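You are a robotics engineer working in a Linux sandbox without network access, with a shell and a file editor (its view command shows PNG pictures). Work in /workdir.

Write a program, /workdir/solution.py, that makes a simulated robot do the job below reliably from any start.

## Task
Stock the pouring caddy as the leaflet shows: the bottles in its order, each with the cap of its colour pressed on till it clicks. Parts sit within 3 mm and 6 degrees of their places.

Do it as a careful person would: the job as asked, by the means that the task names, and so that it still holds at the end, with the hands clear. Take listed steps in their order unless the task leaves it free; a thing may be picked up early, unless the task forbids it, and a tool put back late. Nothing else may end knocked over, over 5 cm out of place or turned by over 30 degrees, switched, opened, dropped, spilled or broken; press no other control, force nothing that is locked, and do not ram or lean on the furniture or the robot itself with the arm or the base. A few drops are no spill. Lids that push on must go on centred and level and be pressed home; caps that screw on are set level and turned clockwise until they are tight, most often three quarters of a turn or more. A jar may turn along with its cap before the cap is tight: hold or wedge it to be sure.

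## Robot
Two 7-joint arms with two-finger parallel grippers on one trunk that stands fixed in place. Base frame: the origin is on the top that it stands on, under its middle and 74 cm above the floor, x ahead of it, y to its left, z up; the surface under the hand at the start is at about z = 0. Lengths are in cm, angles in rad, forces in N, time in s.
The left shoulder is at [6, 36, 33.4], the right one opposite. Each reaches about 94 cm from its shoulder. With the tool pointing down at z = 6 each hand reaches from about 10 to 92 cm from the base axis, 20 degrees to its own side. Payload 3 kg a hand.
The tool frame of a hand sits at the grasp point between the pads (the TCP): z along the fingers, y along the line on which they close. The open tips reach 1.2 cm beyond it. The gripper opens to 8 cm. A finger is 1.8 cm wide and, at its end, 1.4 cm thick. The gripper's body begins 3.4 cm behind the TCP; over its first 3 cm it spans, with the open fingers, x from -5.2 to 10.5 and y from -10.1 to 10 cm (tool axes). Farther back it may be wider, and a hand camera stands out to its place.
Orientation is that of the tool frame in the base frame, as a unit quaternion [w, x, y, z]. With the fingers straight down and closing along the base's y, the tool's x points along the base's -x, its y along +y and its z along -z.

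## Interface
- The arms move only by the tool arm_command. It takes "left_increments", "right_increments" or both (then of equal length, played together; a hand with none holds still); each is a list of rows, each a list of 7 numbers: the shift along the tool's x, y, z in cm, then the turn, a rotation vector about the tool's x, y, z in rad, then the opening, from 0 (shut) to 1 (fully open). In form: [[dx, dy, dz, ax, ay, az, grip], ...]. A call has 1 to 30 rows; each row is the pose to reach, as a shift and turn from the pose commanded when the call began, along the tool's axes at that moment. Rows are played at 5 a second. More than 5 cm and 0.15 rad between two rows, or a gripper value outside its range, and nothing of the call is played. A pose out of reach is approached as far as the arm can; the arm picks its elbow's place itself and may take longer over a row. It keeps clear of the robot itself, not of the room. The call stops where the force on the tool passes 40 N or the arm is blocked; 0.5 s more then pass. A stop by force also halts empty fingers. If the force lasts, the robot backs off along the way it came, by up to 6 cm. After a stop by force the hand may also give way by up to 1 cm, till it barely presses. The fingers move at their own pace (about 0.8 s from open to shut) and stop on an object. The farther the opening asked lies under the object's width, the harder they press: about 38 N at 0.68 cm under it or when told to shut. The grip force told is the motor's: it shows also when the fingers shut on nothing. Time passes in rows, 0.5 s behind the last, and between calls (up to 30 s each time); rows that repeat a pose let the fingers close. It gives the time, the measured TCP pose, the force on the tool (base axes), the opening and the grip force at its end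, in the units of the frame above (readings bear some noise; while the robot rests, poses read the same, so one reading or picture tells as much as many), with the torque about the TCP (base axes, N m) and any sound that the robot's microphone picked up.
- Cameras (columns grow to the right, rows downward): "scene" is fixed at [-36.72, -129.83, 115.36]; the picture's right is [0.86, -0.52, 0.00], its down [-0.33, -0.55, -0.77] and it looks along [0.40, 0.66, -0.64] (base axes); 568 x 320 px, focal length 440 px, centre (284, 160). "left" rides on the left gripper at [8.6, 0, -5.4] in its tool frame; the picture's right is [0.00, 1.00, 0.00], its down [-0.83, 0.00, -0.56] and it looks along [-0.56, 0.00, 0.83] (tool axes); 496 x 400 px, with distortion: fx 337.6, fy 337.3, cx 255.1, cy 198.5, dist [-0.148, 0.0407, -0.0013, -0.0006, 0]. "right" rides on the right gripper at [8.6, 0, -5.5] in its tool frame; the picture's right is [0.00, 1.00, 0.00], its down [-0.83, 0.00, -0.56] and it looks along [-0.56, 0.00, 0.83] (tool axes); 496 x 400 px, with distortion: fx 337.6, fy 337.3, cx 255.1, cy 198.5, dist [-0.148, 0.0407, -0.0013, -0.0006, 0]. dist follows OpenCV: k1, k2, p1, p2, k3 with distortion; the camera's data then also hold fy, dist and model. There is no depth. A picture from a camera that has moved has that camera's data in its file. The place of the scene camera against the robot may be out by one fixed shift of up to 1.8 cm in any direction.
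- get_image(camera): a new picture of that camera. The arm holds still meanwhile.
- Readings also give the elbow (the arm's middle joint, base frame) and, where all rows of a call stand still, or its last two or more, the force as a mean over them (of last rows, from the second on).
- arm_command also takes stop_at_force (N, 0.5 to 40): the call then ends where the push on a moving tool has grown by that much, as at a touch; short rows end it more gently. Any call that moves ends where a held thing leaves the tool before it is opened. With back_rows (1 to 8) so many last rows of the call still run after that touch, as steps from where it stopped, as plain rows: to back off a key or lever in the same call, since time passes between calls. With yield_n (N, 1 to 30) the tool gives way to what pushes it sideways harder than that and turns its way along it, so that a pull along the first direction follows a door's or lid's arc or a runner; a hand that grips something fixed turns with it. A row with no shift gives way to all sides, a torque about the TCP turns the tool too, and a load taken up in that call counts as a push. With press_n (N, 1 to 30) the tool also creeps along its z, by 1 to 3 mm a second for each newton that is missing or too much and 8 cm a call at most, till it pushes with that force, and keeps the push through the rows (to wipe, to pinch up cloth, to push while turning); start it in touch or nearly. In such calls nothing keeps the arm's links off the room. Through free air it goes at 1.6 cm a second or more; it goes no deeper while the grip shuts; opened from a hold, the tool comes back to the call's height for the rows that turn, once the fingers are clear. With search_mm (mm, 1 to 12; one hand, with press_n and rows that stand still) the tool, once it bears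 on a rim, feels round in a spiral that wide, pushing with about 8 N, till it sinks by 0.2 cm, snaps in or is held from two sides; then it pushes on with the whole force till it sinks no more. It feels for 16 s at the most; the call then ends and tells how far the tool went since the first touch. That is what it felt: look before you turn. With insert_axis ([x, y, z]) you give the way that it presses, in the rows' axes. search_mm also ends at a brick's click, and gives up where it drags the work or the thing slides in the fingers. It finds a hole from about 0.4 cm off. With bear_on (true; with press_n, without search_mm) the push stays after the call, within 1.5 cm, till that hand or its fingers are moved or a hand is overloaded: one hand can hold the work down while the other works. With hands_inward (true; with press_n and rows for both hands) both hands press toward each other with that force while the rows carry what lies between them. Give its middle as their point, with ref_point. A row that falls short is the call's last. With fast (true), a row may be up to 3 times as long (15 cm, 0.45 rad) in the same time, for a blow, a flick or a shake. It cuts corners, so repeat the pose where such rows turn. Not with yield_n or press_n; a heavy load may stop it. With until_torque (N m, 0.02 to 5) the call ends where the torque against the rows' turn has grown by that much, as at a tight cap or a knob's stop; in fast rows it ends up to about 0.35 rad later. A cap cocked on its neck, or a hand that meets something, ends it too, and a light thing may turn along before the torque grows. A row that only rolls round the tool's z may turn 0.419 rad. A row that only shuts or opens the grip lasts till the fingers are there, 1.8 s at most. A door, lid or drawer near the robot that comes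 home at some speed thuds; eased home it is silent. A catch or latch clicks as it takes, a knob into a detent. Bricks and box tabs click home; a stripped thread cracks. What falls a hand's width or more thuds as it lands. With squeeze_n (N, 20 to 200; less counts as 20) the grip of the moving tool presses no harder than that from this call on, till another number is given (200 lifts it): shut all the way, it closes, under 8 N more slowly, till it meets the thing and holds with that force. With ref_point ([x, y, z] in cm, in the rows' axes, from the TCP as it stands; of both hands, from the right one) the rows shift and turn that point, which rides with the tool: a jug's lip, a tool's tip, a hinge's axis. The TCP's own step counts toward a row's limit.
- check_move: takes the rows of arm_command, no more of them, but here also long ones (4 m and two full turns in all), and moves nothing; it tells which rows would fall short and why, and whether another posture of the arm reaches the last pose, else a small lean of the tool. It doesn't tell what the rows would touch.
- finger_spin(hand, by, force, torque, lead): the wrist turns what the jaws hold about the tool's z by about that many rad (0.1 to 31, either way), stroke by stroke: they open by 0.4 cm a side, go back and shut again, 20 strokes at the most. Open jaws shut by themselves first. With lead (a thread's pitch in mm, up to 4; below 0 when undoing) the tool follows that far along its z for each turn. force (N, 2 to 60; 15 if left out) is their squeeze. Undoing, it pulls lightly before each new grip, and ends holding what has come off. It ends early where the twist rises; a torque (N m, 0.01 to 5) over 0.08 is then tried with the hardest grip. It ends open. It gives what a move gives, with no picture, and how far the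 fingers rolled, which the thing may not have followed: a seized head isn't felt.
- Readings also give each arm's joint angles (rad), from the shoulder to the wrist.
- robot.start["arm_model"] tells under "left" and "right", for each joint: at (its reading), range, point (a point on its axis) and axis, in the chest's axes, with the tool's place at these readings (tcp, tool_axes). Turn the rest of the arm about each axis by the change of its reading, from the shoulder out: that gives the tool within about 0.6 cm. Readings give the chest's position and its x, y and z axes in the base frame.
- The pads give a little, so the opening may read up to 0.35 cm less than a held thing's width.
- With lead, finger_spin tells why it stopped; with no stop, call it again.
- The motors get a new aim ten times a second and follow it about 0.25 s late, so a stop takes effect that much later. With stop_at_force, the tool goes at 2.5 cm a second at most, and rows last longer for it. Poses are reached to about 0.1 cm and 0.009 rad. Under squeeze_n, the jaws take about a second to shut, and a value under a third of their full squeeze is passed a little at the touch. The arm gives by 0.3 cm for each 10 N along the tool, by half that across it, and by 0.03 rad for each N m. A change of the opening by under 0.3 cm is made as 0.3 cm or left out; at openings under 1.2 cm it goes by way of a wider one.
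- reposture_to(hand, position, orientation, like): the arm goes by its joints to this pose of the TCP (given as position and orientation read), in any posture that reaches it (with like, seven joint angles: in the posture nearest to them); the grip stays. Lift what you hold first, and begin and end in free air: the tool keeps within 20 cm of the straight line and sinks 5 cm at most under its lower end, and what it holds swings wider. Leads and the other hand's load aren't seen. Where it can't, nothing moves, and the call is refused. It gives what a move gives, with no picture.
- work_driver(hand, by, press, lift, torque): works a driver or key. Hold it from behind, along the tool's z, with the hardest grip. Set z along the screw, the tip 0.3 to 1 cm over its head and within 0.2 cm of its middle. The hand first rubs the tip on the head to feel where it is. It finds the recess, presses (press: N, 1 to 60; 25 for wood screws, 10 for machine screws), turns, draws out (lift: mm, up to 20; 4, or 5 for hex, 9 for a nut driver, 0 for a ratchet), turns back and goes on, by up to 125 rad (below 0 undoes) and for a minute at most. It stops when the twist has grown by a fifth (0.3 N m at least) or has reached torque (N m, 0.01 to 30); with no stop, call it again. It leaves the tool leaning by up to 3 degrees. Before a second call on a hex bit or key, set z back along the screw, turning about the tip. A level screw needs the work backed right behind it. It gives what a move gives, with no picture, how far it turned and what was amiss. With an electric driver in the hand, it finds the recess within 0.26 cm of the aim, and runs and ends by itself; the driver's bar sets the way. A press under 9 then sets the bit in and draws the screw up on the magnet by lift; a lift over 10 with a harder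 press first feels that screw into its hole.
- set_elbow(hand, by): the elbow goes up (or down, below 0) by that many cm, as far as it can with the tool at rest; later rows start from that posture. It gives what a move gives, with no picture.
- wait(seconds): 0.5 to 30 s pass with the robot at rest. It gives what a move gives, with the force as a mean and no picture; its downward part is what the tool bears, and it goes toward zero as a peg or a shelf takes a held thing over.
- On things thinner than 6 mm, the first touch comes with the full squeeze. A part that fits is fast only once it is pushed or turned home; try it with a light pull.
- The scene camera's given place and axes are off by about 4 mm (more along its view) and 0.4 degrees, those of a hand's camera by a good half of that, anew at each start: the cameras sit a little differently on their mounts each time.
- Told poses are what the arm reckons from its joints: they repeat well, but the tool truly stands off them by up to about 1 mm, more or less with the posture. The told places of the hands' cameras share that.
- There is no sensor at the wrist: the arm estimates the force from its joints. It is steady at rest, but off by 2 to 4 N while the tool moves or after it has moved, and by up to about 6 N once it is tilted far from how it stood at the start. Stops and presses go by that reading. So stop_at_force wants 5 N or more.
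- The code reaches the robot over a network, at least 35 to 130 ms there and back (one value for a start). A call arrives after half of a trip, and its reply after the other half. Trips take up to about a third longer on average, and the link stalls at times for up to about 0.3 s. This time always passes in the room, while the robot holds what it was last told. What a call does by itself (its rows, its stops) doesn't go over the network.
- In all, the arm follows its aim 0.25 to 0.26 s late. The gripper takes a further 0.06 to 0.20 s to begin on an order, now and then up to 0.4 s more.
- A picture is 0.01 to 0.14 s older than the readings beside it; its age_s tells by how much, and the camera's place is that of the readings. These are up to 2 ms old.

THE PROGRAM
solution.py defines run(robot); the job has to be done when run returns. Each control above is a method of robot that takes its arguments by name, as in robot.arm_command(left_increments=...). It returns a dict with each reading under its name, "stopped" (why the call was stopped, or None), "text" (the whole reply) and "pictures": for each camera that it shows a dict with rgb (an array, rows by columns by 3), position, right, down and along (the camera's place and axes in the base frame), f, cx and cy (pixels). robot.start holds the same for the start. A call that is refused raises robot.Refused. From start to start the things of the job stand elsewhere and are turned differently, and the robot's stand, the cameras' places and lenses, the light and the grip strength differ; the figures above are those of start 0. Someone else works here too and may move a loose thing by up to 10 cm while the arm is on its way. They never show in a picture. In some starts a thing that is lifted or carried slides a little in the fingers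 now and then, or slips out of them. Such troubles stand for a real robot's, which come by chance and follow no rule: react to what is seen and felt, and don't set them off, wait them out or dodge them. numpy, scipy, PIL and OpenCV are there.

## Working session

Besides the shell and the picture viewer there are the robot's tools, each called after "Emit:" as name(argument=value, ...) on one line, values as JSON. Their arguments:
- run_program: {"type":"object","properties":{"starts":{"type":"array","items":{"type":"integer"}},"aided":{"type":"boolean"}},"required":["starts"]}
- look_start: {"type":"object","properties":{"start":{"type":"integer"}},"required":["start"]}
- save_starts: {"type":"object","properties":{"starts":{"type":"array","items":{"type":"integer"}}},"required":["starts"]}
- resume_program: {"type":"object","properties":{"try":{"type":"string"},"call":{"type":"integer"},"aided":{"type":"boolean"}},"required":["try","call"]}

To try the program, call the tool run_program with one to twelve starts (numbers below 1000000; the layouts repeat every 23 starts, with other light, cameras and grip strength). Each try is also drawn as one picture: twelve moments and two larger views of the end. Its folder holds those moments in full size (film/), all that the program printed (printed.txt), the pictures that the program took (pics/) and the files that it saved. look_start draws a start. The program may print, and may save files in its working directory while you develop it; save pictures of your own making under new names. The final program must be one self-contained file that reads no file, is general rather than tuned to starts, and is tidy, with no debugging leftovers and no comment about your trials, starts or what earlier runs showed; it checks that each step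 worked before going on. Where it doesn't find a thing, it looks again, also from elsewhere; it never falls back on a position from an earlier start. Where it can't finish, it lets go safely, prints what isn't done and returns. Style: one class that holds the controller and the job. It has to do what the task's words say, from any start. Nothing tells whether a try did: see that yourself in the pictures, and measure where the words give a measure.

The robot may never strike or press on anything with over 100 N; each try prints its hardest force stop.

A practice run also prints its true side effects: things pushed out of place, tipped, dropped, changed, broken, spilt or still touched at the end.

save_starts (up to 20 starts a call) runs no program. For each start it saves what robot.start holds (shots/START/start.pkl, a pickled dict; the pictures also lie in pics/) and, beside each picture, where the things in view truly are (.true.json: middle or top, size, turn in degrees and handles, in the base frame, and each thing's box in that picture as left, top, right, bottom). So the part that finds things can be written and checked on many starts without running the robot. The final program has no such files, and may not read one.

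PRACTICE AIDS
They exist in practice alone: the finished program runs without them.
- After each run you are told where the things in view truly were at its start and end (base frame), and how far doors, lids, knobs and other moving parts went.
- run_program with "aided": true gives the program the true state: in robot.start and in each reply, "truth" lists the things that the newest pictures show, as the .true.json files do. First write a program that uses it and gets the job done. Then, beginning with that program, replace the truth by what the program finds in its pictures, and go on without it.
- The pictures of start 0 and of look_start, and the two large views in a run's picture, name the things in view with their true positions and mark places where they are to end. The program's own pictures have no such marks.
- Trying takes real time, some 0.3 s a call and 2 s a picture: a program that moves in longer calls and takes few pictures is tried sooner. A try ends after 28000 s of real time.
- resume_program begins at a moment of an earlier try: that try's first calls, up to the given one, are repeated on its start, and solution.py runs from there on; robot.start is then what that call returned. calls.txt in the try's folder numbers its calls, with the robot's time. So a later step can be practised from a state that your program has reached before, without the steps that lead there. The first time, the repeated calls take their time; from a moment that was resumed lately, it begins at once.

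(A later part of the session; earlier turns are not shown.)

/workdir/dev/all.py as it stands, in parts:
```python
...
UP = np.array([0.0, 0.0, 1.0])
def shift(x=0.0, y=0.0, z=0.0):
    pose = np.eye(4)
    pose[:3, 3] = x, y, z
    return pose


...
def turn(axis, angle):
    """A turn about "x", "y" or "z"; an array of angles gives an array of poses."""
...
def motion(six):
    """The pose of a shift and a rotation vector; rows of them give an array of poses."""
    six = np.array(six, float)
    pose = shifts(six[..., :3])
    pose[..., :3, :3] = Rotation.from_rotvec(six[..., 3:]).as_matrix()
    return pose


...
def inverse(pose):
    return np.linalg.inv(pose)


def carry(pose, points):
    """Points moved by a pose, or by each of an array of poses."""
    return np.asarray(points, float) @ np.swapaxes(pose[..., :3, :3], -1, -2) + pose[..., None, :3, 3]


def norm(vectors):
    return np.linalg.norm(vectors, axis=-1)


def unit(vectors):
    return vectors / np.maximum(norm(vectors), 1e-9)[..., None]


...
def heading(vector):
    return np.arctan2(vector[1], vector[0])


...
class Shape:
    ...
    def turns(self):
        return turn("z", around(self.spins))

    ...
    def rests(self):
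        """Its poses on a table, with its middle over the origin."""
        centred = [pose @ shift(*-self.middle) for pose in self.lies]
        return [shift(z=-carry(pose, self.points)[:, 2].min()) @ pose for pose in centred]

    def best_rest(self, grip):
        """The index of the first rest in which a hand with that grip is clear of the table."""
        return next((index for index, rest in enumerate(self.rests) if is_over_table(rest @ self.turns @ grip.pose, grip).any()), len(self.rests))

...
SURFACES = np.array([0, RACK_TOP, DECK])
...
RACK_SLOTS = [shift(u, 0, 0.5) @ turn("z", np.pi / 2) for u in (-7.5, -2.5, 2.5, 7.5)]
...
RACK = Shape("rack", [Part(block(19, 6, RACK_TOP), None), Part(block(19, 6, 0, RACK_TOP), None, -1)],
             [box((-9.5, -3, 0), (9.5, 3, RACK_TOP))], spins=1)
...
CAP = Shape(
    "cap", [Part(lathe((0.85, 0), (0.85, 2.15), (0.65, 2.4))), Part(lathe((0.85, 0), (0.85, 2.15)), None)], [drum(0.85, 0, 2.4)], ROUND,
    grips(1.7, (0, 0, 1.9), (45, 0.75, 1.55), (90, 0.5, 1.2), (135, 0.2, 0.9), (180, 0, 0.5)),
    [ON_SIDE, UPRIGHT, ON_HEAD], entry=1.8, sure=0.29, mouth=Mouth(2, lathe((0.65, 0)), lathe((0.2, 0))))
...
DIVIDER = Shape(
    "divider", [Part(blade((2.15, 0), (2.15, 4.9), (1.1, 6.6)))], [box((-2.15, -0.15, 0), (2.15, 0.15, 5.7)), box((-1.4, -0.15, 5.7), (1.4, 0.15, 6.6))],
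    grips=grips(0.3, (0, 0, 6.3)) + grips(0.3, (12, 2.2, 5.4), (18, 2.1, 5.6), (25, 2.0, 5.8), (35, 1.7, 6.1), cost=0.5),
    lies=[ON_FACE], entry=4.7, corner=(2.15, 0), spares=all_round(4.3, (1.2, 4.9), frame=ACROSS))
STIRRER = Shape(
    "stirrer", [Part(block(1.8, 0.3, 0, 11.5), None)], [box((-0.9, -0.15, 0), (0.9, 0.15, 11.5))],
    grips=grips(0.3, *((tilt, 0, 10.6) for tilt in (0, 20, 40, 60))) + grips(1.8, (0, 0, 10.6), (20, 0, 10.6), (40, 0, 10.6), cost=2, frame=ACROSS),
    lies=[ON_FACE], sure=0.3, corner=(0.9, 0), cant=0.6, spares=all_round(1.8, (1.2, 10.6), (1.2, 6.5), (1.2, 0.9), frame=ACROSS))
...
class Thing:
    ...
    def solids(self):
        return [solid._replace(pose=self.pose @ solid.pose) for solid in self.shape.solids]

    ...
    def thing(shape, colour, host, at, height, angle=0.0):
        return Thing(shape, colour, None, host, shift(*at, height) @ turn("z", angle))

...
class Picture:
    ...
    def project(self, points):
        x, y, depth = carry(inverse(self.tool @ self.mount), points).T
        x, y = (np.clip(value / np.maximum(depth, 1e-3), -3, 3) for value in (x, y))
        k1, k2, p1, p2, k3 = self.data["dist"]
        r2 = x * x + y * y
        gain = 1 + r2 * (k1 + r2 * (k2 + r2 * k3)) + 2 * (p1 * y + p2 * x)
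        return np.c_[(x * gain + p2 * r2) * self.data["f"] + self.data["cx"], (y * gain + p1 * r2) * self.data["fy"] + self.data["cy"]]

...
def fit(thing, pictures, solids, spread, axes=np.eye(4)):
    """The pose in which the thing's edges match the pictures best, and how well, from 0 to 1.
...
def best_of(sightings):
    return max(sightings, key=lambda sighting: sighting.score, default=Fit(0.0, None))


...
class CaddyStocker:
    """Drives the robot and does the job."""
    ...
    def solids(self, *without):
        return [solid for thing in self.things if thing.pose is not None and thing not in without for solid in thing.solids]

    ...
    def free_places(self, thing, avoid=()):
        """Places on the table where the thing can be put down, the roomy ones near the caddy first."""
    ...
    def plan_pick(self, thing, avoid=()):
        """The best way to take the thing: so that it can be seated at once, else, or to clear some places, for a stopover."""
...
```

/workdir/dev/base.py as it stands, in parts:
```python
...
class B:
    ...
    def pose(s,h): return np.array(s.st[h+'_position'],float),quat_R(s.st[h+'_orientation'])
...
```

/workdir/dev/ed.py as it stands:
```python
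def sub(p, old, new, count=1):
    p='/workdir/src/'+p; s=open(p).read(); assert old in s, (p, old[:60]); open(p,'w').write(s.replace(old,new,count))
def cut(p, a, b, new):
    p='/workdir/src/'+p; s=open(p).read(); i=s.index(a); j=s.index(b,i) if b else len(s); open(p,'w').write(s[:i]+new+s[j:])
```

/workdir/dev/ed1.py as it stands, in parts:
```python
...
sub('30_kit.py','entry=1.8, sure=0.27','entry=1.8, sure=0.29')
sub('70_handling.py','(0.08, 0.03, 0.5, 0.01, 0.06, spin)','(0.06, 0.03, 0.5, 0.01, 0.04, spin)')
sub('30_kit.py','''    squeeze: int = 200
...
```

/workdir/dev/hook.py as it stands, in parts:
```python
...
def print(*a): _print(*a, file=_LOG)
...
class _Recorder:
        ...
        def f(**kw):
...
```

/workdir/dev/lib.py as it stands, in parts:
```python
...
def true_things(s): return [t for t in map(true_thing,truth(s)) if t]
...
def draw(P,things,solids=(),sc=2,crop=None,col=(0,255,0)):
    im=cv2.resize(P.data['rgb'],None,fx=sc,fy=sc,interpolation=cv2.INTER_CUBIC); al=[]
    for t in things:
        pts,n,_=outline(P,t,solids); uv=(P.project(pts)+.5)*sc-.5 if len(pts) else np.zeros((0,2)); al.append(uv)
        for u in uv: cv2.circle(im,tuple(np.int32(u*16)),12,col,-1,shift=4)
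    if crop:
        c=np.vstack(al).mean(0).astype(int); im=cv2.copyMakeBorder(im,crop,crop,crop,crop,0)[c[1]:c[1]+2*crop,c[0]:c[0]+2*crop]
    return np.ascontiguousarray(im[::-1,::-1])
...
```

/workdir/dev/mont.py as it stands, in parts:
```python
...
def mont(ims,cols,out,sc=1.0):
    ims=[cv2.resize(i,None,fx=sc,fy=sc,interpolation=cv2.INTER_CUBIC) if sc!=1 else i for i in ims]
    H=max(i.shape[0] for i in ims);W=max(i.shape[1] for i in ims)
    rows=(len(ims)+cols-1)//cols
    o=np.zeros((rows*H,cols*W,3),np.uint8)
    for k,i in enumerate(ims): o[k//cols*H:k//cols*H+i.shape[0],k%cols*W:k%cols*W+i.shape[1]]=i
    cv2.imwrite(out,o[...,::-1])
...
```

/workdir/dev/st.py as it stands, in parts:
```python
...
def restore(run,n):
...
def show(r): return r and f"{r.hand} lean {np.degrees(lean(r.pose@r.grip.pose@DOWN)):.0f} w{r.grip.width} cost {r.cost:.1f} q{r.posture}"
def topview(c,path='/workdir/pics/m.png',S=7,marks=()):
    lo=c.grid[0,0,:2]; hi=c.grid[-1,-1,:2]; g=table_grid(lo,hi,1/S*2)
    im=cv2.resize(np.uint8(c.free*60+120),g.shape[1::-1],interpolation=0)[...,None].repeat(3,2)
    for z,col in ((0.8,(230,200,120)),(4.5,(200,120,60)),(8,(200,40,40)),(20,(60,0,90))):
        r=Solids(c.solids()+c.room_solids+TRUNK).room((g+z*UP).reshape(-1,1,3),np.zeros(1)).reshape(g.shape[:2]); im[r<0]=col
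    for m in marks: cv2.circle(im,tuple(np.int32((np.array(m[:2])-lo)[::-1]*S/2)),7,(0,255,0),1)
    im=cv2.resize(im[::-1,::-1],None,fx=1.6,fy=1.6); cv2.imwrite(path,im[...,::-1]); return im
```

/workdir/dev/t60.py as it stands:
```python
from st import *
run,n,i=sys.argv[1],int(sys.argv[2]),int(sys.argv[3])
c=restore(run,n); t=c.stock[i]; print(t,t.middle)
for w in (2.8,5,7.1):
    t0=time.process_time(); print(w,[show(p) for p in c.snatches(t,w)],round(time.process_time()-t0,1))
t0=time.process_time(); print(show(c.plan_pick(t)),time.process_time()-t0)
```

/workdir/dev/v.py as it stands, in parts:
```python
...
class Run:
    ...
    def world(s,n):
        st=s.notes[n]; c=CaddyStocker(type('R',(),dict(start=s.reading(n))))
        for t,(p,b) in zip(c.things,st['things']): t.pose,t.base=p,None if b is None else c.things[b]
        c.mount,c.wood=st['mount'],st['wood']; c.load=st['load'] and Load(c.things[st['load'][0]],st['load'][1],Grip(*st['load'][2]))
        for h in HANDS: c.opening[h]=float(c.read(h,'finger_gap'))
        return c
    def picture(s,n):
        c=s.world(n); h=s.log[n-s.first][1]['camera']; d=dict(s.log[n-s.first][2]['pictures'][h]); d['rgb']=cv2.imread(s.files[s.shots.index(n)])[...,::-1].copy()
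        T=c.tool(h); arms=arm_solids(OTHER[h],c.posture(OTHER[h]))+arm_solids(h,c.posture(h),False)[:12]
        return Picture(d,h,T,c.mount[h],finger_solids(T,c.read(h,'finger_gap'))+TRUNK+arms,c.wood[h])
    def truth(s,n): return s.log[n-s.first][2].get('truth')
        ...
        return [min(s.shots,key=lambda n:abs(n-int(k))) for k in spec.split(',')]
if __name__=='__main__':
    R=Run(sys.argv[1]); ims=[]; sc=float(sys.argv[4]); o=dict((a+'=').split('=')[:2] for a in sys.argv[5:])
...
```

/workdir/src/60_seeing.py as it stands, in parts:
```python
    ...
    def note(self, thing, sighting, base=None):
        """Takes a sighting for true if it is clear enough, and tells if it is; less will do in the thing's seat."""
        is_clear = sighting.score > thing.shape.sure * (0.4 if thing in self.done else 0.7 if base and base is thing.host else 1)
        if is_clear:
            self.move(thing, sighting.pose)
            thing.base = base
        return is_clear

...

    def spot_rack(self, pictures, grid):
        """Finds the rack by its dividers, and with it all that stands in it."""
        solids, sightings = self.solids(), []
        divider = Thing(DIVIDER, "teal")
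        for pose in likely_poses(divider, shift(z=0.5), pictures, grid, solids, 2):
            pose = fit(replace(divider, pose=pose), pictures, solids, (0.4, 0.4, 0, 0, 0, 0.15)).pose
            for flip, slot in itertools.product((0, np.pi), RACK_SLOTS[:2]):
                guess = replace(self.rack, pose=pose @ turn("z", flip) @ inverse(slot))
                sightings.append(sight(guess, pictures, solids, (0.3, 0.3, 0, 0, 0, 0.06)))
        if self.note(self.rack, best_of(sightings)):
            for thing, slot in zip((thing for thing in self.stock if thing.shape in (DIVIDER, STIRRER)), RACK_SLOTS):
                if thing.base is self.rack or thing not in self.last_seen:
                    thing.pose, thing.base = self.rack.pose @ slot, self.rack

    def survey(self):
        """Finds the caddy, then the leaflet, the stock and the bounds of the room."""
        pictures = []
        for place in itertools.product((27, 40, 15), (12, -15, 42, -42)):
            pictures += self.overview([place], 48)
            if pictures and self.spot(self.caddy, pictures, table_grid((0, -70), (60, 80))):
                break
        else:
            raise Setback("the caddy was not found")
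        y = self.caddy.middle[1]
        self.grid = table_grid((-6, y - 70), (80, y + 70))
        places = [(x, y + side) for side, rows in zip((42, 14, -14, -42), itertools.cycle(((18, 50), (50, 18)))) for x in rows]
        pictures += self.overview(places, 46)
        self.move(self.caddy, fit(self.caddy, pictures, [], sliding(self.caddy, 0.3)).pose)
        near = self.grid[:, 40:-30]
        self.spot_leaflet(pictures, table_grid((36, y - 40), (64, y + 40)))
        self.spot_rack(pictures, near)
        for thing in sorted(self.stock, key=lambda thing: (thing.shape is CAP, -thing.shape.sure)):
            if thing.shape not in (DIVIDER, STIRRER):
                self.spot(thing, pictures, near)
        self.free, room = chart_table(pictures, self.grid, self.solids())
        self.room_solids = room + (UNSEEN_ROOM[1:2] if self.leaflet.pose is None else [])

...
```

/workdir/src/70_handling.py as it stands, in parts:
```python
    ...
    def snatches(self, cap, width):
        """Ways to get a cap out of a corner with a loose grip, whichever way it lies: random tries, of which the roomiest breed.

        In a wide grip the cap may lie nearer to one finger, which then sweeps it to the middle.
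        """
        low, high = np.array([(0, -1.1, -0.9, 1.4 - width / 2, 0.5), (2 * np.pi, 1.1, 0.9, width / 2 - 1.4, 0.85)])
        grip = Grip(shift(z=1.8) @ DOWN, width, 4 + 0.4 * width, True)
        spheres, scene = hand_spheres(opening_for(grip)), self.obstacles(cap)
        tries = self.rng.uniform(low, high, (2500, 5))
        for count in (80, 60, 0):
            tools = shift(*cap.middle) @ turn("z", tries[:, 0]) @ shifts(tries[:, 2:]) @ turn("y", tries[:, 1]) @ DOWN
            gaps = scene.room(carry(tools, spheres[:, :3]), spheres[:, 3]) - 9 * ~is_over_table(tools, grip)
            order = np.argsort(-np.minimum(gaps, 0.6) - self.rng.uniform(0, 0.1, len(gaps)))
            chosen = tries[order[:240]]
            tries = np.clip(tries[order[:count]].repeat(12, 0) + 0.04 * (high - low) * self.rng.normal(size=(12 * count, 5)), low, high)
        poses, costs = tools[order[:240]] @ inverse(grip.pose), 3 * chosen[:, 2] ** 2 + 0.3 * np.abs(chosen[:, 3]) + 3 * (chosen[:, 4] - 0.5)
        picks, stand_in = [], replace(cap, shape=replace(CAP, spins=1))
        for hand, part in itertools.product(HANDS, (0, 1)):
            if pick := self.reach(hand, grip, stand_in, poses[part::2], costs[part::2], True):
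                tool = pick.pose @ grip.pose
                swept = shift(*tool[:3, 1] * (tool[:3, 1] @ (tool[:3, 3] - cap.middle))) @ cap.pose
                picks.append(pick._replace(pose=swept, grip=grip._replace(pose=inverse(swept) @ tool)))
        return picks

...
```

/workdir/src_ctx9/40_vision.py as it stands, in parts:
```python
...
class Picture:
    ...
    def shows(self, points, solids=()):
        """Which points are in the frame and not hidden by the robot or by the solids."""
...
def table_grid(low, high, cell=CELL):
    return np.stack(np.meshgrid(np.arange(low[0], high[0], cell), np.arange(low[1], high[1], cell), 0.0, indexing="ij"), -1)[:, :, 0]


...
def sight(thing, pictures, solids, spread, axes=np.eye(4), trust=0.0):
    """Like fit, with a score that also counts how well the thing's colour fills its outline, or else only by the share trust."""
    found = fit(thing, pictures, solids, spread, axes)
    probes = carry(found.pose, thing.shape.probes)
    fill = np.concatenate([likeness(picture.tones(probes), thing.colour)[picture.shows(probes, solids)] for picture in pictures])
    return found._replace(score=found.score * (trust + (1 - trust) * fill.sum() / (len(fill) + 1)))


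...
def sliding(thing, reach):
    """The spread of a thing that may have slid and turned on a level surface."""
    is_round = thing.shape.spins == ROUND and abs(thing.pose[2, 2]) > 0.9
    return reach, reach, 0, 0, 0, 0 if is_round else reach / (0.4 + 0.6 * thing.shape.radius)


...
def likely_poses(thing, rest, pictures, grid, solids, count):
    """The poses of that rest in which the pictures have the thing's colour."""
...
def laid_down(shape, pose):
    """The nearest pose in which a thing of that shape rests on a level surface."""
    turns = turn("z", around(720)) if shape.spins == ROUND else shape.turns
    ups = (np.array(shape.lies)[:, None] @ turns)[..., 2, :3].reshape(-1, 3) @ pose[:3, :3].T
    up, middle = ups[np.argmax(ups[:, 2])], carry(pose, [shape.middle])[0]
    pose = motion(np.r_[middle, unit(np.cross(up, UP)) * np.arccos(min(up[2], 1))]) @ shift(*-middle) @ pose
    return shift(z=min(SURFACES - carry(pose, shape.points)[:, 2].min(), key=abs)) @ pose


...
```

```bash
cd /workdir/dev && export OMP_NUM_THREADS=1 OPENBLAS_NUM_THREADS=1 && cat > /tmp/e.py <<'EOF'
from ed import *
sub('70_handling.py','(0, -1.1, -0.9, 1.4 - width / 2, 0.5), (2 * np.pi, 1.1, 0.9, width / 2 - 1.4, 0.85)','(0, -1.1, -1.4, 1.4 - width / 2, 0.5), (2 * np.pi, 1.1, 1.4, width / 2 - 1.4, 0.85)')
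sub('70_handling.py','order = np.argsort(-np.minimum(gaps, 0.6) - self.rng.uniform(0, 0.1, len(gaps)))','order = np.argsort(0.1 * tries[:, 2] ** 2 - np.minimum(gaps, 0.5) + self.rng.uniform(0, 0.1, len(gaps)))')
EOF
PYTHONPATH=. python3 /tmp/e.py; python3 t61.py 018_start0 355 7; python3 t60.py 018_start0 355 7
python3 - <<'EOF'
from lib import *
for s in range(23):
    T=truth(s); d=sorted((round(min(np.hypot(t['centre'][0]-6,t['centre'][1]-y) for y in(36,-36)),1),t['name']) for t in T)
    print(s,[x for x in d if x[0]<15],end='; ')
EOF
```

```text
red cap [ 17.55 -36.44   0.85]
left 2.8 hand 0.42 finger 0.65 ok 3 postures 26 lean [23. 30. 53.] yaw [ 43.  77. 109.]
   outer 0.23 inner 0.22 both 0.23
   outer 0.23 inner 0.22 both 0.23
left 2.8 hand 0.41 finger 0.65 ok 4 postures 32 lean [23. 30. 54.] yaw [ 44.  75. 111.]
   outer 0.25 inner 0.21 both 0.25
   outer 0.25 inner 0.21 both 0.25
right 2.8 hand 0.42 finger 0.65 ok 3 postures 21 lean [23. 30. 53.] yaw [ 43.  77. 109.]
   outer 0.23 inner 0.22 both 0.23
   outer 0.23 inner 0.22 both 0.23
right 2.8 hand 0.41 finger 0.65 ok 4 postures 14 lean [23. 30. 54.] yaw [ 44.  75. 111.]
   outer 0.25 inner 0.21 both 0.25
   outer 0.25 inner 0.21 both 0.25
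left 5 hand 0.41 finger 1.67 ok 4 postures 37 lean [22. 29. 54.] yaw [ 43.  88. 119.]
   outer 0.27 inner 0.21 both 0.16
   outer 0.27 inner 0.21 both 0.16
left 5 hand 0.44 finger 1.62 ok 5 postures 42 lean [22. 29. 53.] yaw [ 49.  88. 119.]
   outer 0.29 inner 0.27 both 0.29
   outer 0.29 inner 0.27 both 0.29
right 5 hand 0.41 finger 1.67 ok 4 postures 17 lean [22. 29. 54.] yaw [ 43.  88. 119.]
   outer 0.27 inner 0.21 both 0.16
   outer 0.27 inner 0.21 both 0.16
right 5 hand 0.44 finger 1.62 ok 5 postures 38 lean [22. 29. 53.] yaw [ 49.  88. 119.]
   outer 0.29 inner 0.27 both 0.29
   outer 0.29 inner 0.27 both 0.29
left 7.1 hand 0.65 finger 1.72 ok 7 postures 58 lean [20. 29. 54.] yaw [ 55.  95. 115.]
   outer 0.3 inner 0.27 both 0.3
   outer 0.3 inner 0.27 both 0.3
left 7.1 hand 0.44 finger 1.89 ok 8 postures 69 lean [19. 29. 54.] yaw [ 57.  94. 123.]
   outer 0.34 inner 0.24 both 0.34
   outer 0.34 inner 0.24 both 0.34
right 7.1 hand 0.65 finger 1.72 ok 7 postures 41 lean [20. 29. 54.] yaw [ 55.  95. 115.]
   outer 0.3 inner 0.27 both 0.3
   outer 0.3 inner 0.27 both 0.3
right 7.1 hand 0.44 finger 1.89 ok 8 postures 57 lean [19. 29. 54.] yaw [ 57.  94. 123.]
   outer 0.34 inner 0.24 both 0.34
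   outer 0.34 inner 0.24 both 0.34
red cap [ 17.55 -36.44   0.85]
2.8 ['left lean 33 w2.8 cost 22.4 q[ 1.16  1.1   0.2   0.83  0.32  1.5  -2.13]', 'left lean 33 w2.8 cost 21.8 q[ 1.02  1.    0.39  1.08  0.22  1.3  -1.99]'] 1.2
5 ['left lean 33 w5 cost 22.6 q[ 1.1   1.04  0.27  0.96  0.27  1.44 -2.13]', 'left lean 32 w5 cost 22.9 q[ 1.15  0.98  0.18  1.05  0.36  1.38 -2.13]'] 1.2
7.1 ['left lean 33 w7.1 cost 22.6 q[ 1.04  0.99  0.35  1.1   0.26  1.29 -1.98]', 'left lean 30 w7.1 cost 22.9 q[ 1.15  0.89  0.17  1.24  0.45  1.09 -1.84]'] 1.1
left lean 33 w2.8 cost 22.1 q[ 1.13  0.88  0.17  1.26  0.48  1.17 -1.98] 4.536673758
0 [(np.float64(11.6), 'red spout cap'), (np.float64(14.4), 'orange paint bottle')]; 1 []; 2 []; 3 [(np.float64(12.6), 'red paint bottle')]; 4 [(np.float64(14.7), 'blue spout cap')]; 5 []; 6 [(np.float64(13.6), 'orange paint bottle')]; 7 []; 8 [(np.float64(13.0), 'blue paint bottle'), (np.float64(14.7), 'small black canvas'), (np.float64(14.8), 'split cup')]; 9 [(np.float64(11.7), 'orange paint bottle')]; 10 []; 11 []; 12 []; 13 [(np.float64(14.8), 'yellow paint bottle')]; 14 []; 15 []; 16 []; 17 [(np.float64(13.9), 'red paint bottle')]; 18 []; 19 [(np.float64(14.9), 'small black canvas')]; 20 []; 21 [(np.float64(13.6), 'red paint bottle')]; 22 [(np.float64(12.5), 'red spout cap')]; 
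```

```bash
cd /workdir/dev && export OMP_NUM_THREADS=1 OPENBLAS_NUM_THREADS=1 && cat > /tmp/e.py <<'EOF'
from ed import *
sub('70_handling.py','''        tries = self.rng.uniform(low, high, (2500, 5))
''','''        spheres, tries = np.vstack([spheres, spheres - (0, 0, CAP.clearing, 0)]), self.rng.uniform(low, high, (2000, 5))
''')
EOF
PYTHONPATH=. python3 /tmp/e.py; python3 t60.py 018_start0 355 7; for r in 2 10 0 11; do grep "no pick" ../runs/018_start$r/log.txt | awk '{k=$5 $6 $7 $8 $9; if(!(k in s)){s[k]=1; print "'$r'", $0}}' | cut -c1-100; done
```

```text
red cap [ 17.55 -36.44   0.85]
2.8 ['left lean 31 w2.8 cost 22.4 q[ 1.03  1.    0.38  1.08  0.21  1.3  -1.99]', 'left lean 31 w2.8 cost 23.2 q[ 1.03  1.01  0.4   1.06  0.17  1.31 -1.99]'] 1.8
5 ['left lean 32 w5 cost 22.8 q[ 1.18  1.04  0.12  0.94  0.4   1.44 -2.13]', 'left lean 33 w5 cost 22.5 q[ 1.09  0.96  0.26  1.12  0.35  1.26 -1.98]'] 1.5
7.1 ['left lean 31 w7.1 cost 24.7 q[ 1.03  1.06  0.42  0.95  0.1   1.46 -2.13]'] 1.4
left lean 32 w2.8 cost 22.5 q[ 1.24  1.    0.02  1.    0.5   1.4  -2.13] 5.891211673
2   [315] no pick for red cap [51.19 53.33  0.85]
10   [891] no pick for orange cap [39.15  1.71  0.85]
0   [306] no pick for red cap [ 17.62 -36.78   0.85]
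0   [332] no pick for red cap [ 17.49 -36.53   0.85]
0   [355] no pick for red cap [ 17.55 -36.44   0.85]
0   [644] no pick for orange cap [ 39.63 -30.89   0.85]
0   [674] no pick for orange cap [ 39.36 -30.79   0.85]
0   [1033] no pick for red cap [ 17.71 -36.56   0.85]
0   [1033] no pick for white split cup [  9.92 -27.02   4.29]
0   [1209] no pick for orange cap [ 39.59 -31.01   0.85]
0   [1235] no pick for red cap [ 17.71 -36.58   0.85]
0   [1248] no pick for yellow cap [28.22 -7.52  4.05]
0   [1300] no pick for red cap [ 17.45 -36.61   0.85]
0   [1300] no pick for black canvas [ 27.13 -23.7    4.06]
11   [253] no pick for green cap [36.5   8.36  4.05]
11   [336] no pick for green cap [34.28  6.61  4.46]
11   [638] no pick for white split cup [ 53.36 -32.5    2.5 ]
11   [659] no pick for white split cup [ 53.38 -32.56   2.5 ]
```

```bash
cd /workdir/dev && export OMP_NUM_THREADS=1 OPENBLAS_NUM_THREADS=1 && (python3 t60.py 018_start2 315 7; python3 t60.py 018_start10 891 10) > /tmp/a.txt & cd /workdir/dev; export OMP_NUM_THREADS=1 OPENBLAS_NUM_THREADS=1; python3 t60.py 018_start0 674 10; wait; cat /tmp/a.txt; python3 - <<'EOF'
from st import *
ims=[]
for r,n,i in (('018_start2',315,7),('018_start10',891,10),('018_start0',674,10),('018_start11',638,12)):
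    c=restore(r,n); t=c.stock[i]; ims.append(cv2.resize(topview(c,marks=[t.middle] if t.pose is not None else []),None,fx=.7,fy=.7))
mont(ims,2,'/workdir/pics/m.png',1)
EOF
```

```text
orange cap [ 39.36 -30.79   0.85]
2.8 ['left lean 5 w2.8 cost 9.1 q[ 1.14  0.87 -0.08  1.2   0.15  1.13  0.91]', 'left lean 4 w2.8 cost 8.9 q[ 1.18  0.86 -0.13  1.22  0.17  1.11  0.91]', 'right lean 6 w2.8 cost 8.3 q[ 0.19 -0.21 -0.05  2.82  0.01  0.64  0.13]', 'right lean 42 w2.8 cost 8.0 q[-0.12  0.15  0.08  2.42  0.32  1.26  0.28]'] 2.5
5 ['left lean 0 w5 cost 9.9 q[ 1.09  0.84  0.02  1.26 -0.02  1.05  1.03]', 'left lean 4 w5 cost 9.4 q[ 1.2   0.87 -0.15  1.2   0.18  1.13  0.77]', 'right lean 48 w5 cost 7.5 q[-0.16  0.16  0.03  2.44  0.46  1.3   0.32]', 'right lean 51 w5 cost 7.5 q[-0.19  0.21  0.04  2.4   0.47  1.35  0.31]'] 1.7
7.1 ['left lean 14 w7.1 cost 10.3 q[ 1.1   1.07 -0.08  0.82  0.26  1.43  0.78]', 'left lean 7 w7.1 cost 10.3 q[ 1.18  0.96 -0.16  1.03  0.24  1.25  0.77]', 'right lean 45 w7.1 cost 8.3 q[-0.11  0.12 -0.02  2.48  0.5   1.24  0.35]', 'right lean 48 w7.1 cost 8.1 q[-0.16  0.18  0.04  2.42  0.44  1.31  0.31]'] 1.8
None 4.594656091999999
orange cap [39.15  1.71  0.85]
2.8 ['left lean 34 w2.8 cost 8.2 q[ 1.06  0.39 -0.43  2.06  0.51  1.29  0.33]', 'left lean 36 w2.8 cost 8.2 q[ 1.04  0.4  -0.41  2.04  0.52  1.32  0.33]', 'right lean 16 w2.8 cost 7.2 q[ 0.8   0.27 -0.01  2.18  0.2   0.94 -2.68]', 'right lean 14 w2.8 cost 7.4 q[ 0.73  0.26  0.07  2.19  0.13  0.91 -2.72]'] 2.6
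5 ['left lean 15 w5 cost 9.1 q[ 0.72  0.18  0.02  2.32  0.31  0.8  -2.35]', 'left lean 17 w5 cost 9.3 q[ 0.32  0.22  0.42  2.29  0.13  0.87 -2.51]', 'right lean 15 w5 cost 7.9 q[ 0.67  0.26  0.12  2.2   0.12  0.93 -2.73]', 'right lean 17 w5 cost 8.1 q[ 0.76  0.25  0.02  2.22  0.25  0.9  -2.53]'] 2.4
7.1 ['left lean 36 w7.1 cost 10.5 q[ 1.05  0.41 -0.43  2.04  0.53  1.33  0.33]', 'left lean 17 w7.1 cost 10.1 q[ 0.37  0.21  0.36  2.3   0.18  0.87 -2.48]', 'right lean 18 w7.1 cost 9.5 q[ 0.76  0.26  0.02  2.2   0.28  0.92 -2.52]', 'right lean 17 w7.1 cost 8.9 q[ 0.65  0.26  0.13  2.2   0.21  0.92 -2.56]'] 2.4
None 4.365745533Traceback (most recent call last):
  File "/workdir/dev/t60.py", line 3, in <module>
    c=restore(run,n); t=c.stock[i]; print(t,t.middle)
                                            ^^^^^^^^
  File "/workdir/dev/all.py", line 558, in middle
    return carry(self.pose, [self.shape.middle])[0]
           ~~~~~^^^^^^^^^^^^^^^^^^^^^^^^^^^^^^^^
  File "/workdir/dev/all.py", line 65, in carry
    return np.asarray(points, float) @ np.swapaxes(pose[..., :3, :3], -1, -2) + pose[..., None, :3, 3]
                                                   ~~~~^^^^^^^^^^^^^
TypeError: 'NoneType' object is not subscriptable
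```

View /workdir/pics/m.png

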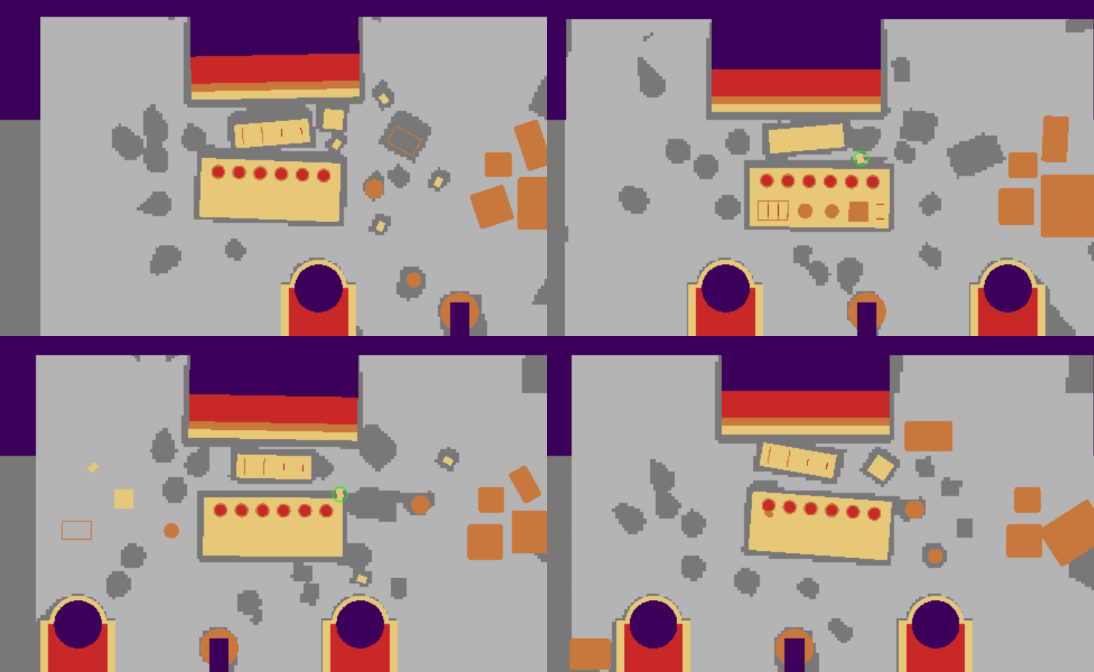

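```bash
cd /workdir/dev && export OMP_NUM_THREADS=1 OPENBLAS_NUM_THREADS=1 && cat > t62.py <<'EOF'
from st import *
run,n,i=sys.argv[1],int(sys.argv[2]),int(sys.argv[3])
c=restore(run,n); t=c.stock[i]; print(t,t.middle,t.pose[:3,2],t.is_level,t.base)
old=c.reach_stopover
def rs(hand,grip,thing,avoid=()):
    r=old(hand,grip,thing,avoid); print('stopover',hand,grip.width,grip.loose,'rank',thing.shape.best_rest(grip),'places',len(c.free_places(thing)),show(r)); return r
c.reach_stopover=rs
print(show(c.plan_pick(t)))
EOF
python3 t62.py 018_start0 674 10; python3 t62.py 018_start10 891 10
```

```text
orange cap [ 39.36 -30.79   0.85] [ 0.98  0.18 -0.  ] True None
stopover right 2.8 True rank 3 places 10 None
stopover right 2.8 True rank 3 places 10 None
stopover left 2.8 True rank 3 places 10 None
stopover left 2.8 True rank 3 places 10 None
None
orange cap [39.15  1.71  0.85] [ 0.99  0.13 -0.  ] True None
stopover right 2.8 True rank 3 places 10 None
stopover right 2.8 True rank 3 places 10 None
stopover left 2.8 True rank 3 places 10 None
stopover left 2.8 True rank 3 places 10 None
None
```

```bash
cd /workdir/dev && export OMP_NUM_THREADS=1 OPENBLAS_NUM_THREADS=1 && cat > /tmp/e.py <<'EOF'
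from ed import *
cut('40_vision.py','''    ups = (np.array(shape.lies)''','''    return shift(z=min(SURFACES''','''    ups = (np.array(shape.lies)[:, None] @ turns)[..., 2, :3].reshape(-1, 3) @ pose[:3, :3].T
    best, middle = np.argmax(ups[:, 2]), carry(pose, [shape.middle])[0]
    righting = motion(np.r_[middle, unit(np.cross(ups[best], UP)) * np.arccos(min(ups[best, 2], 1))]) @ shift(*-middle)
    pose = righting @ pose @ inverse(turns[best % len(turns)])
''')
EOF
PYTHONPATH=. python3 /tmp/e.py; sed -i 's/^c=restore(run,n); t=c.stock\[i\];/c=restore(run,n); t=c.stock[i]; t.pose=laid_down(t.shape,t.pose) if t.is_level and not t.base else t.pose;/' t62.py; python3 t62.py 018_start0 674 10; python3 t62.py 018_start10 891 10;  python3 t62.py 018_start2 330 7
cat > t63.py <<'EOF'
"survey offline: t63.py RUN..."
from v import *
def survey_pics(R):
    n0=min(R.states); return [R.picture(n) for n in R.shots if n<=n0]
if __name__=='__main__':
  for run,idx in (('018_start4',[16]),('018_start11',[6,12])):
    R=Run(run); P=survey_pics(R); c=R.world([n for n in R.shots if n>min(R.states)][0]); y=c.caddy.middle[1]; grid=table_grid((-6,y-70),(80,y+70))[:,40:-30]
    T=true_things(int(run.split('start')[1]))
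    for i in idx:
        t=c.stock[i]; tr=[x for x in T if x.colour==t.colour and x.shape is t.shape]; solids=c.solids(t)
        print(run,t,'true',[x.middle for x in tr],'caddy y',y)
        for pose in likely_poses(t,t.shape.rests[0],P,grid,solids,3):
            g=replace(t,pose=pose); f=sight(g,P,solids,sliding(g,0.5)); print('  guess',g.middle,'->',replace(g,pose=f.pose).middle,round(f.score,2))
        for x in tr:
            print('  at truth',[ (round(p.shows(x.probes,solids).mean(),1), round(sight(x,[p],solids,sliding(x,0.3)).score,2)) for p in P if p.shows(x.probes).any()], round(sight(x,P,solids,sliding(x,0.3)).score,2))
EOF
python3 t63.py
```

```text
orange cap [ 39.36 -30.79   0.85] [0.98 0.18 0.  ] True None
stopover right 2.8 True rank 0 places 10 right lean 40 w2.8 cost 11.1 q[-0.07  0.51  1.34  2.57  0.72  0.26  1.22]
right lean 40 w2.8 cost 7.9 q[-0.1   0.12  0.06  2.44  0.33  1.24  0.29]
orange cap [39.15  1.71  0.85] [ 0.99  0.13 -0.  ] True None
stopover right 2.8 True rank 0 places 10 right lean 18 w2.8 cost 10.6 q[ 0.35 -0.16  0.24  2.77  0.54  0.71 -2.33]
right lean 18 w2.8 cost 7.3 q[ 0.72  0.29  0.07  2.15  0.17  0.99 -2.71]
018_start4 pink strainer true [array([61. ,  0.5,  2.7])] caddy y 26.137323191591076
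  guess [62.8   0.14  2.65] -> [61.08  0.43  2.65] 0.27
  guess [55.2  14.94  2.65] -> [54.65 15.16  2.65] 0.05
  guess [55.2  15.34  2.65] -> [55.52 15.69  2.65] 0.04
  at truth [(np.float64(0.2), np.float64(0.0)), (np.float64(1.0), np.float64(0.28)), (np.float64(0.6), np.float64(0.25))] 0.28
018_start11 green cap true [] caddy y -6.452191283312666
  guess [ 18.8  -42.85   0.85] -> [ 18.81 -42.92   0.85] 0.29
  guess [49.6  18.35  0.85] -> [49.18 18.16  0.85] 0.14
  guess [-1.6  21.95  0.85] -> [-1.58 21.58  0.85] 0.06
018_start11 white split cup true [array([ 53.5, -32.5,   2.5])] caddy y -6.452191283312666
  guess [-1.6  48.75  2.5 ] -> [-1.72 48.67  2.5 ] 0.09
  guess [76.   48.35  2.5 ] -> [75.98 48.4   2.5 ] 0.04
  guess [ 76.8  -56.45   2.5 ] -> [ 77.24 -56.7    2.5 ] 0.1
  at truth [(np.float64(0.0), np.float64(0.06)), (np.float64(0.8), np.float64(0.39)), (np.float64(1.0), np.float64(0.48)), (np.float64(1.0), np.float64(0.53))] 0.48Traceback (most recent call last):
  File "/workdir/dev/t62.py", line 3, in <module>
    c=restore(run,n); t=c.stock[i]; t.pose=laid_down(t.shape,t.pose) if t.is_level and not t.base else t.pose; print(t,t.middle,t.pose[:3,2],t.is_level,t.base)
                                                                        ^^^^^^^^^^
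  File "/workdir/dev/all.py", line 571, in is_level
    return np.isclose(np.array(self.shape.lies)[:, 2, 2], self.pose[2, 2], 0, 1e-6).any()
                                                          ~~~~~~~~~^^^^^^
TypeError: 'NoneType' object is not subscriptable
```

```bash
cd /workdir/dev && export OMP_NUM_THREADS=1 OPENBLAS_NUM_THREADS=1 && cat > t64.py <<'EOF'
from t63 import *
ims=[]
for run in ('018_start19','018_start22'):
    R=Run(run); P=survey_pics(R); c=R.world([n for n in R.shots if n>min(R.states)][0]); y=c.caddy.middle[1]; grid=table_grid((-6,y-70),(80,y+70))[:,40:-30]
    T=[x for x in true_things(int(run.split('start')[1])) if x.shape in (DIVIDER,STIRRER)]; print(run,[x.middle for x in T])
    solids=c.caddy.solids+c.leaflet.solids; d=Thing(DIVIDER,'teal')
    for pose in likely_poses(d,shift(z=.5),P,grid,solids,4):
        f=fit(replace(d,pose=pose),P,solids,(.4,.4,0,0,0,.15)); print(' div',pose[:2,3],f.pose[:2,3],round(np.degrees(heading(f.pose[:3,0]))),round(f.score,2),[round(sight(replace(c.rack,pose=f.pose@turn('z',fl)@inverse(s)),P,solids,(.3,.3,0,0,0,.06)).score,2) for fl in (0,np.pi) for s in RACK_SLOTS[:2]])
    m=np.mean([x.middle for x in T],0)
    for p in P:
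        if p.shows(m[None]).all():
            u=p.project(m[None])[0].astype(int); im=cv2.copyMakeBorder(p.data['rgb'],100,100,100,100,0)[u[1]:u[1]+200,u[0]:u[0]+200]; ims.append(cv2.resize(im,None,fx=1.3,fy=1.3))
mont(ims,5,'/workdir/pics/m.png',1)
EOF
python3 t64.py; grep -n "green cap" ../runs/018_start11/log.txt | cut -c1-170 | head -8
```

```text
018_start19 [array([43.1, 29.1,  3.8]), array([43.6, 19.3,  6.3]), array([43.4, 24.1,  3.8]), array([43.8, 14.3,  6.3])]
 div [43.2  29.09] [43.02 29.1 ] 4 0.49 [np.float64(0.15), np.float64(0.14), np.float64(0.1), np.float64(0.16)]
 div [43.2  23.89] [43.23 24.05] 3 0.37 [np.float64(0.16), np.float64(0.15), np.float64(0.16), np.float64(0.15)]
018_start22 [array([44.6, 55.7,  3.8]), array([46.9, 46.1,  6.3]), array([45.8, 50.8,  3.8]), array([48.1, 41.3,  6.3])]
 div [44.8  55.25] [44.71 55.45] 12 0.39 [np.float64(0.11), np.float64(0.08), np.float64(0.14), np.float64(0.12)]
 div [46.   50.85] [45.75 50.66] 14 0.38 [np.float64(0.12), np.float64(0.11), np.float64(0.13), np.float64(0.08)]
1:survey: missing ['green cap', 'white split cup'] caddy [30.84 -6.45  2.1 ]
79:== [197] t=268 real=316 green cap
80:  [212] locate green cap [0.   0.19] False  cpu 7
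81:  [224] locate green cap [0.   0.12] False  cpu 8
82:  [234] locate green cap [0.   0.18] False  cpu 7
83:  [250] locate green cap [0.   0.47] [35.94  9.18  4.53] lean 111 level False base None  cpu 6
84:  [253] resight green cap 0.16 d [-0.15 -1.05 -0.03 -3.15  0.44 -0.  ]
85:  [253] resight green cap 0.16 d [-1.02 -0.93  0.22 -0.26 20.75  0.4 ]
```

View /workdir/pics/m.png

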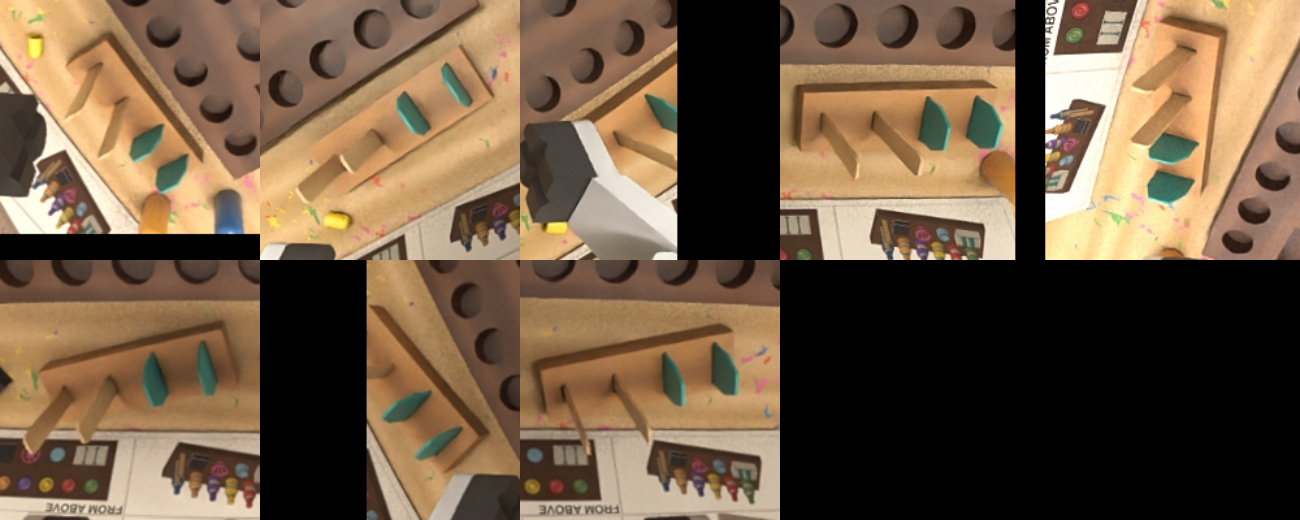

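```bash
cd /workdir/dev && export OMP_NUM_THREADS=1 OPENBLAS_NUM_THREADS=1 && cat ../runs/01[0-8]_*/log.txt | grep -o "the [a-z ]* is no longer" | awk '{print $(NF-3)}' | sort | uniq -c
cat > /tmp/e.py <<'EOF'
from ed import *
cut('60_seeing.py','    def spot_rack(','    def survey(','''    def spot_rack(self, pictures, grid):
        """Finds the rack, which hardly stands out from the table, together with what stands in it."""
        plates = (thing for thing in self.stock if thing.shape in (DIVIDER, STIRRER))
        slots = {thing: slot for thing, slot in zip(plates, RACK_SLOTS) if thing.base is self.rack or thing not in self.last_seen}
        inmates = [replace(thing, pose=slot) for thing, slot in slots.items()]
        parts = [part._replace(points=carry(inmate.pose, part.points)) for inmate in inmates for part in inmate.shape.parts]
        whole = replace(RACK, parts=RACK.parts + parts, solids=RACK.solids + [solid for inmate in inmates for solid in inmate.solids])
        solids, sightings = self.solids(self.rack, *slots), []
        for inmate in inmates[:1]:
            for pose in likely_poses(inmate, shift(z=0.5), pictures, grid, solids, 3):
                pose = fit(replace(inmate, pose=pose), pictures, solids, (0.4, 0.4, 0, 0, 0, 0.15)).pose
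                guesses = [Thing(whole, "teal", pose @ flip @ inverse(slot)) for flip in inmate.shape.turns for slot in RACK_SLOTS]
                sightings += [fit(guess, pictures, solids, (0.3, 0.3, 0, 0, 0, 0.06)) for guess in guesses]
        if self.note(self.rack, best_of(sightings)):
            for thing, slot in slots.items():
                thing.pose, thing.base = self.rack.pose @ slot, self.rack

''')
EOF
PYTHONPATH=. python3 /tmp/e.py
cat > t65.py <<'EOF'
from t63 import *
import lib
G=CaddyStocker.spot_rack.__globals__; ob=G['best_of']; last=[]
def bo(s): s=list(s); last[:]=s; return ob(s)
G['best_of']=bo
for d in sorted(glob.glob('/workdir/runs/014_*')+glob.glob('/workdir/runs/018_*'))[int(sys.argv[1])::2]:
    run=d.split('/')[-1]; R=Run(run); P=survey_pics(R); c=R.world([n for n in R.shots if n>min(R.states)][0]); y=c.caddy.middle[1]; grid=table_grid((-6,y-70),(80,y+70))[:,40:-30]
    T=[x for x in true_things(int(run.split('start')[1])) if x.shape in (DIVIDER,STIRRER)]
    for t in c.things[3:]+[c.rack]: t.pose=t.base=None
    t0=time.process_time() if 0 else 0; c.spot_rack(P,grid)
    b=ob(last); other=max([s.score for s in last if norm((s.pose-b.pose)[:3,3])>1.5 or s.pose[:3,0]@b.pose[:3,0]<.9],default=0)
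    err=[min(norm(t.middle-x.middle) for t in c.stock if t.shape is x.shape) for x in T] if c.rack.pose is not None else [9]
    print(run[-9:],f'{b.score:.2f}/{other:.2f} err {max(err,default=-1):.2f}',end=' | ')
EOF
python3 t65.py 0 > /tmp/a.txt & python3 t65.py 1; wait; cat /tmp/a.txt
```

```text
     11 bottle
     18 cap
     41 cup
      2 rack
      1 stirrer
14_start1 0.57/0.44 err 0.24 | 4_start11 0.40/0.38 err 0.29 | 14_start3 0.51/0.39 err 0.16 | 14_start5 0.53/0.45 err 0.24 | 14_start7 0.56/0.45 err 0.19 | 14_start9 0.55/0.43 err 0.15 | 8_start10 0.45/0.39 err 0.14 | 8_start14 0.56/0.45 err 0.13 | 18_start2 0.55/0.43 err 0.42 | 18_start3 0.50/0.38 err 0.17 | 18_start7 0.51/0.41 err 0.22 | 18_start9 0.55/0.44 err 0.18 | 14_start0 0.54/0.43 err 0.28 | 4_start10 0.47/0.37 err 0.14 | 14_start2 0.57/0.44 err 0.43 | 14_start4 0.53/0.42 err 0.27 | 14_start6 0.61/0.48 err 0.35 | 14_start8 0.51/0.43 err 0.14 | 18_start0 0.45/0.39 err 0.25 | 8_start11 0.43/0.40 err 0.26 | 8_start19 0.56/0.41 err 0.19 | 8_start22 0.47/0.32 err 0.37 | 18_start4 0.51/0.39 err 0.25 | 18_start8 0.51/0.43 err 0.14 | 
```

```bash
cd /workdir/dev && export OMP_NUM_THREADS=1 OPENBLAS_NUM_THREADS=1 && cat > t66.py <<'EOF'
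from t63 import *
G=CaddyStocker.spot_rack.__globals__; ob=G['best_of']; last=[]
def bo(s): s=list(s); last[:]=s; return ob(s)
G['best_of']=bo
ims=[]
for run in ('014_start11','018_start11','018_start0'):
    R=Run(run); P=survey_pics(R); c=R.world([n for n in R.shots if n>min(R.states)][0]); y=c.caddy.middle[1]; grid=table_grid((-6,y-70),(80,y+70))[:,40:-30]
    for t in c.things[3:]+[c.rack]: t.pose=t.base=None
    c.spot_rack(P,grid)
    print([(round(float(s.score),2),s.pose[:2,3].round(1).tolist(),round(np.degrees(heading(s.pose[:3,0])))) for s in sorted(last,key=lambda s:-s.score)[:6]])
    for p in P:
        m=c.rack.middle
        if p.shows(m[None]).all() and len(ims)<10:
            u=p.project(m[None])[0].astype(int); im=draw(p,[c.rack],[],2); im=cv2.copyMakeBorder(im,200,200,200,200,0)[2*u[1]:2*u[1]+400,2*u[0]:2*u[0]+400]; ims.append(cv2.resize(im,None,fx=.8,fy=.8))
mont(ims[:8],4,'/workdir/pics/m.png',1)
EOF
python3 t66.py
```

```text
[(0.4, [47.8, -0.9], -100), (0.4, [47.8, -0.9], -100), (0.38, [47.8, -0.9], 80), (0.38, [47.8, -0.9], 80), (0.27, [49.6, 8.9], 79), (0.27, [48.6, 4.0], 80)]
[(0.43, [47.7, -0.9], -100), (0.4, [47.7, -0.9], 80), (0.29, [48.6, 4.3], -100), (0.29, [48.6, 4.3], -100), (0.28, [48.6, 4.0], 80), (0.28, [48.6, 4.0], 80)]
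[(0.45, [46.2, -13.8], -92), (0.45, [46.2, -13.8], -92), (0.39, [46.2, -13.9], 89), (0.39, [46.2, -13.9], 89), (0.3, [46.3, -8.8], -92), (0.3, [46.3, -8.8], -92)]
```

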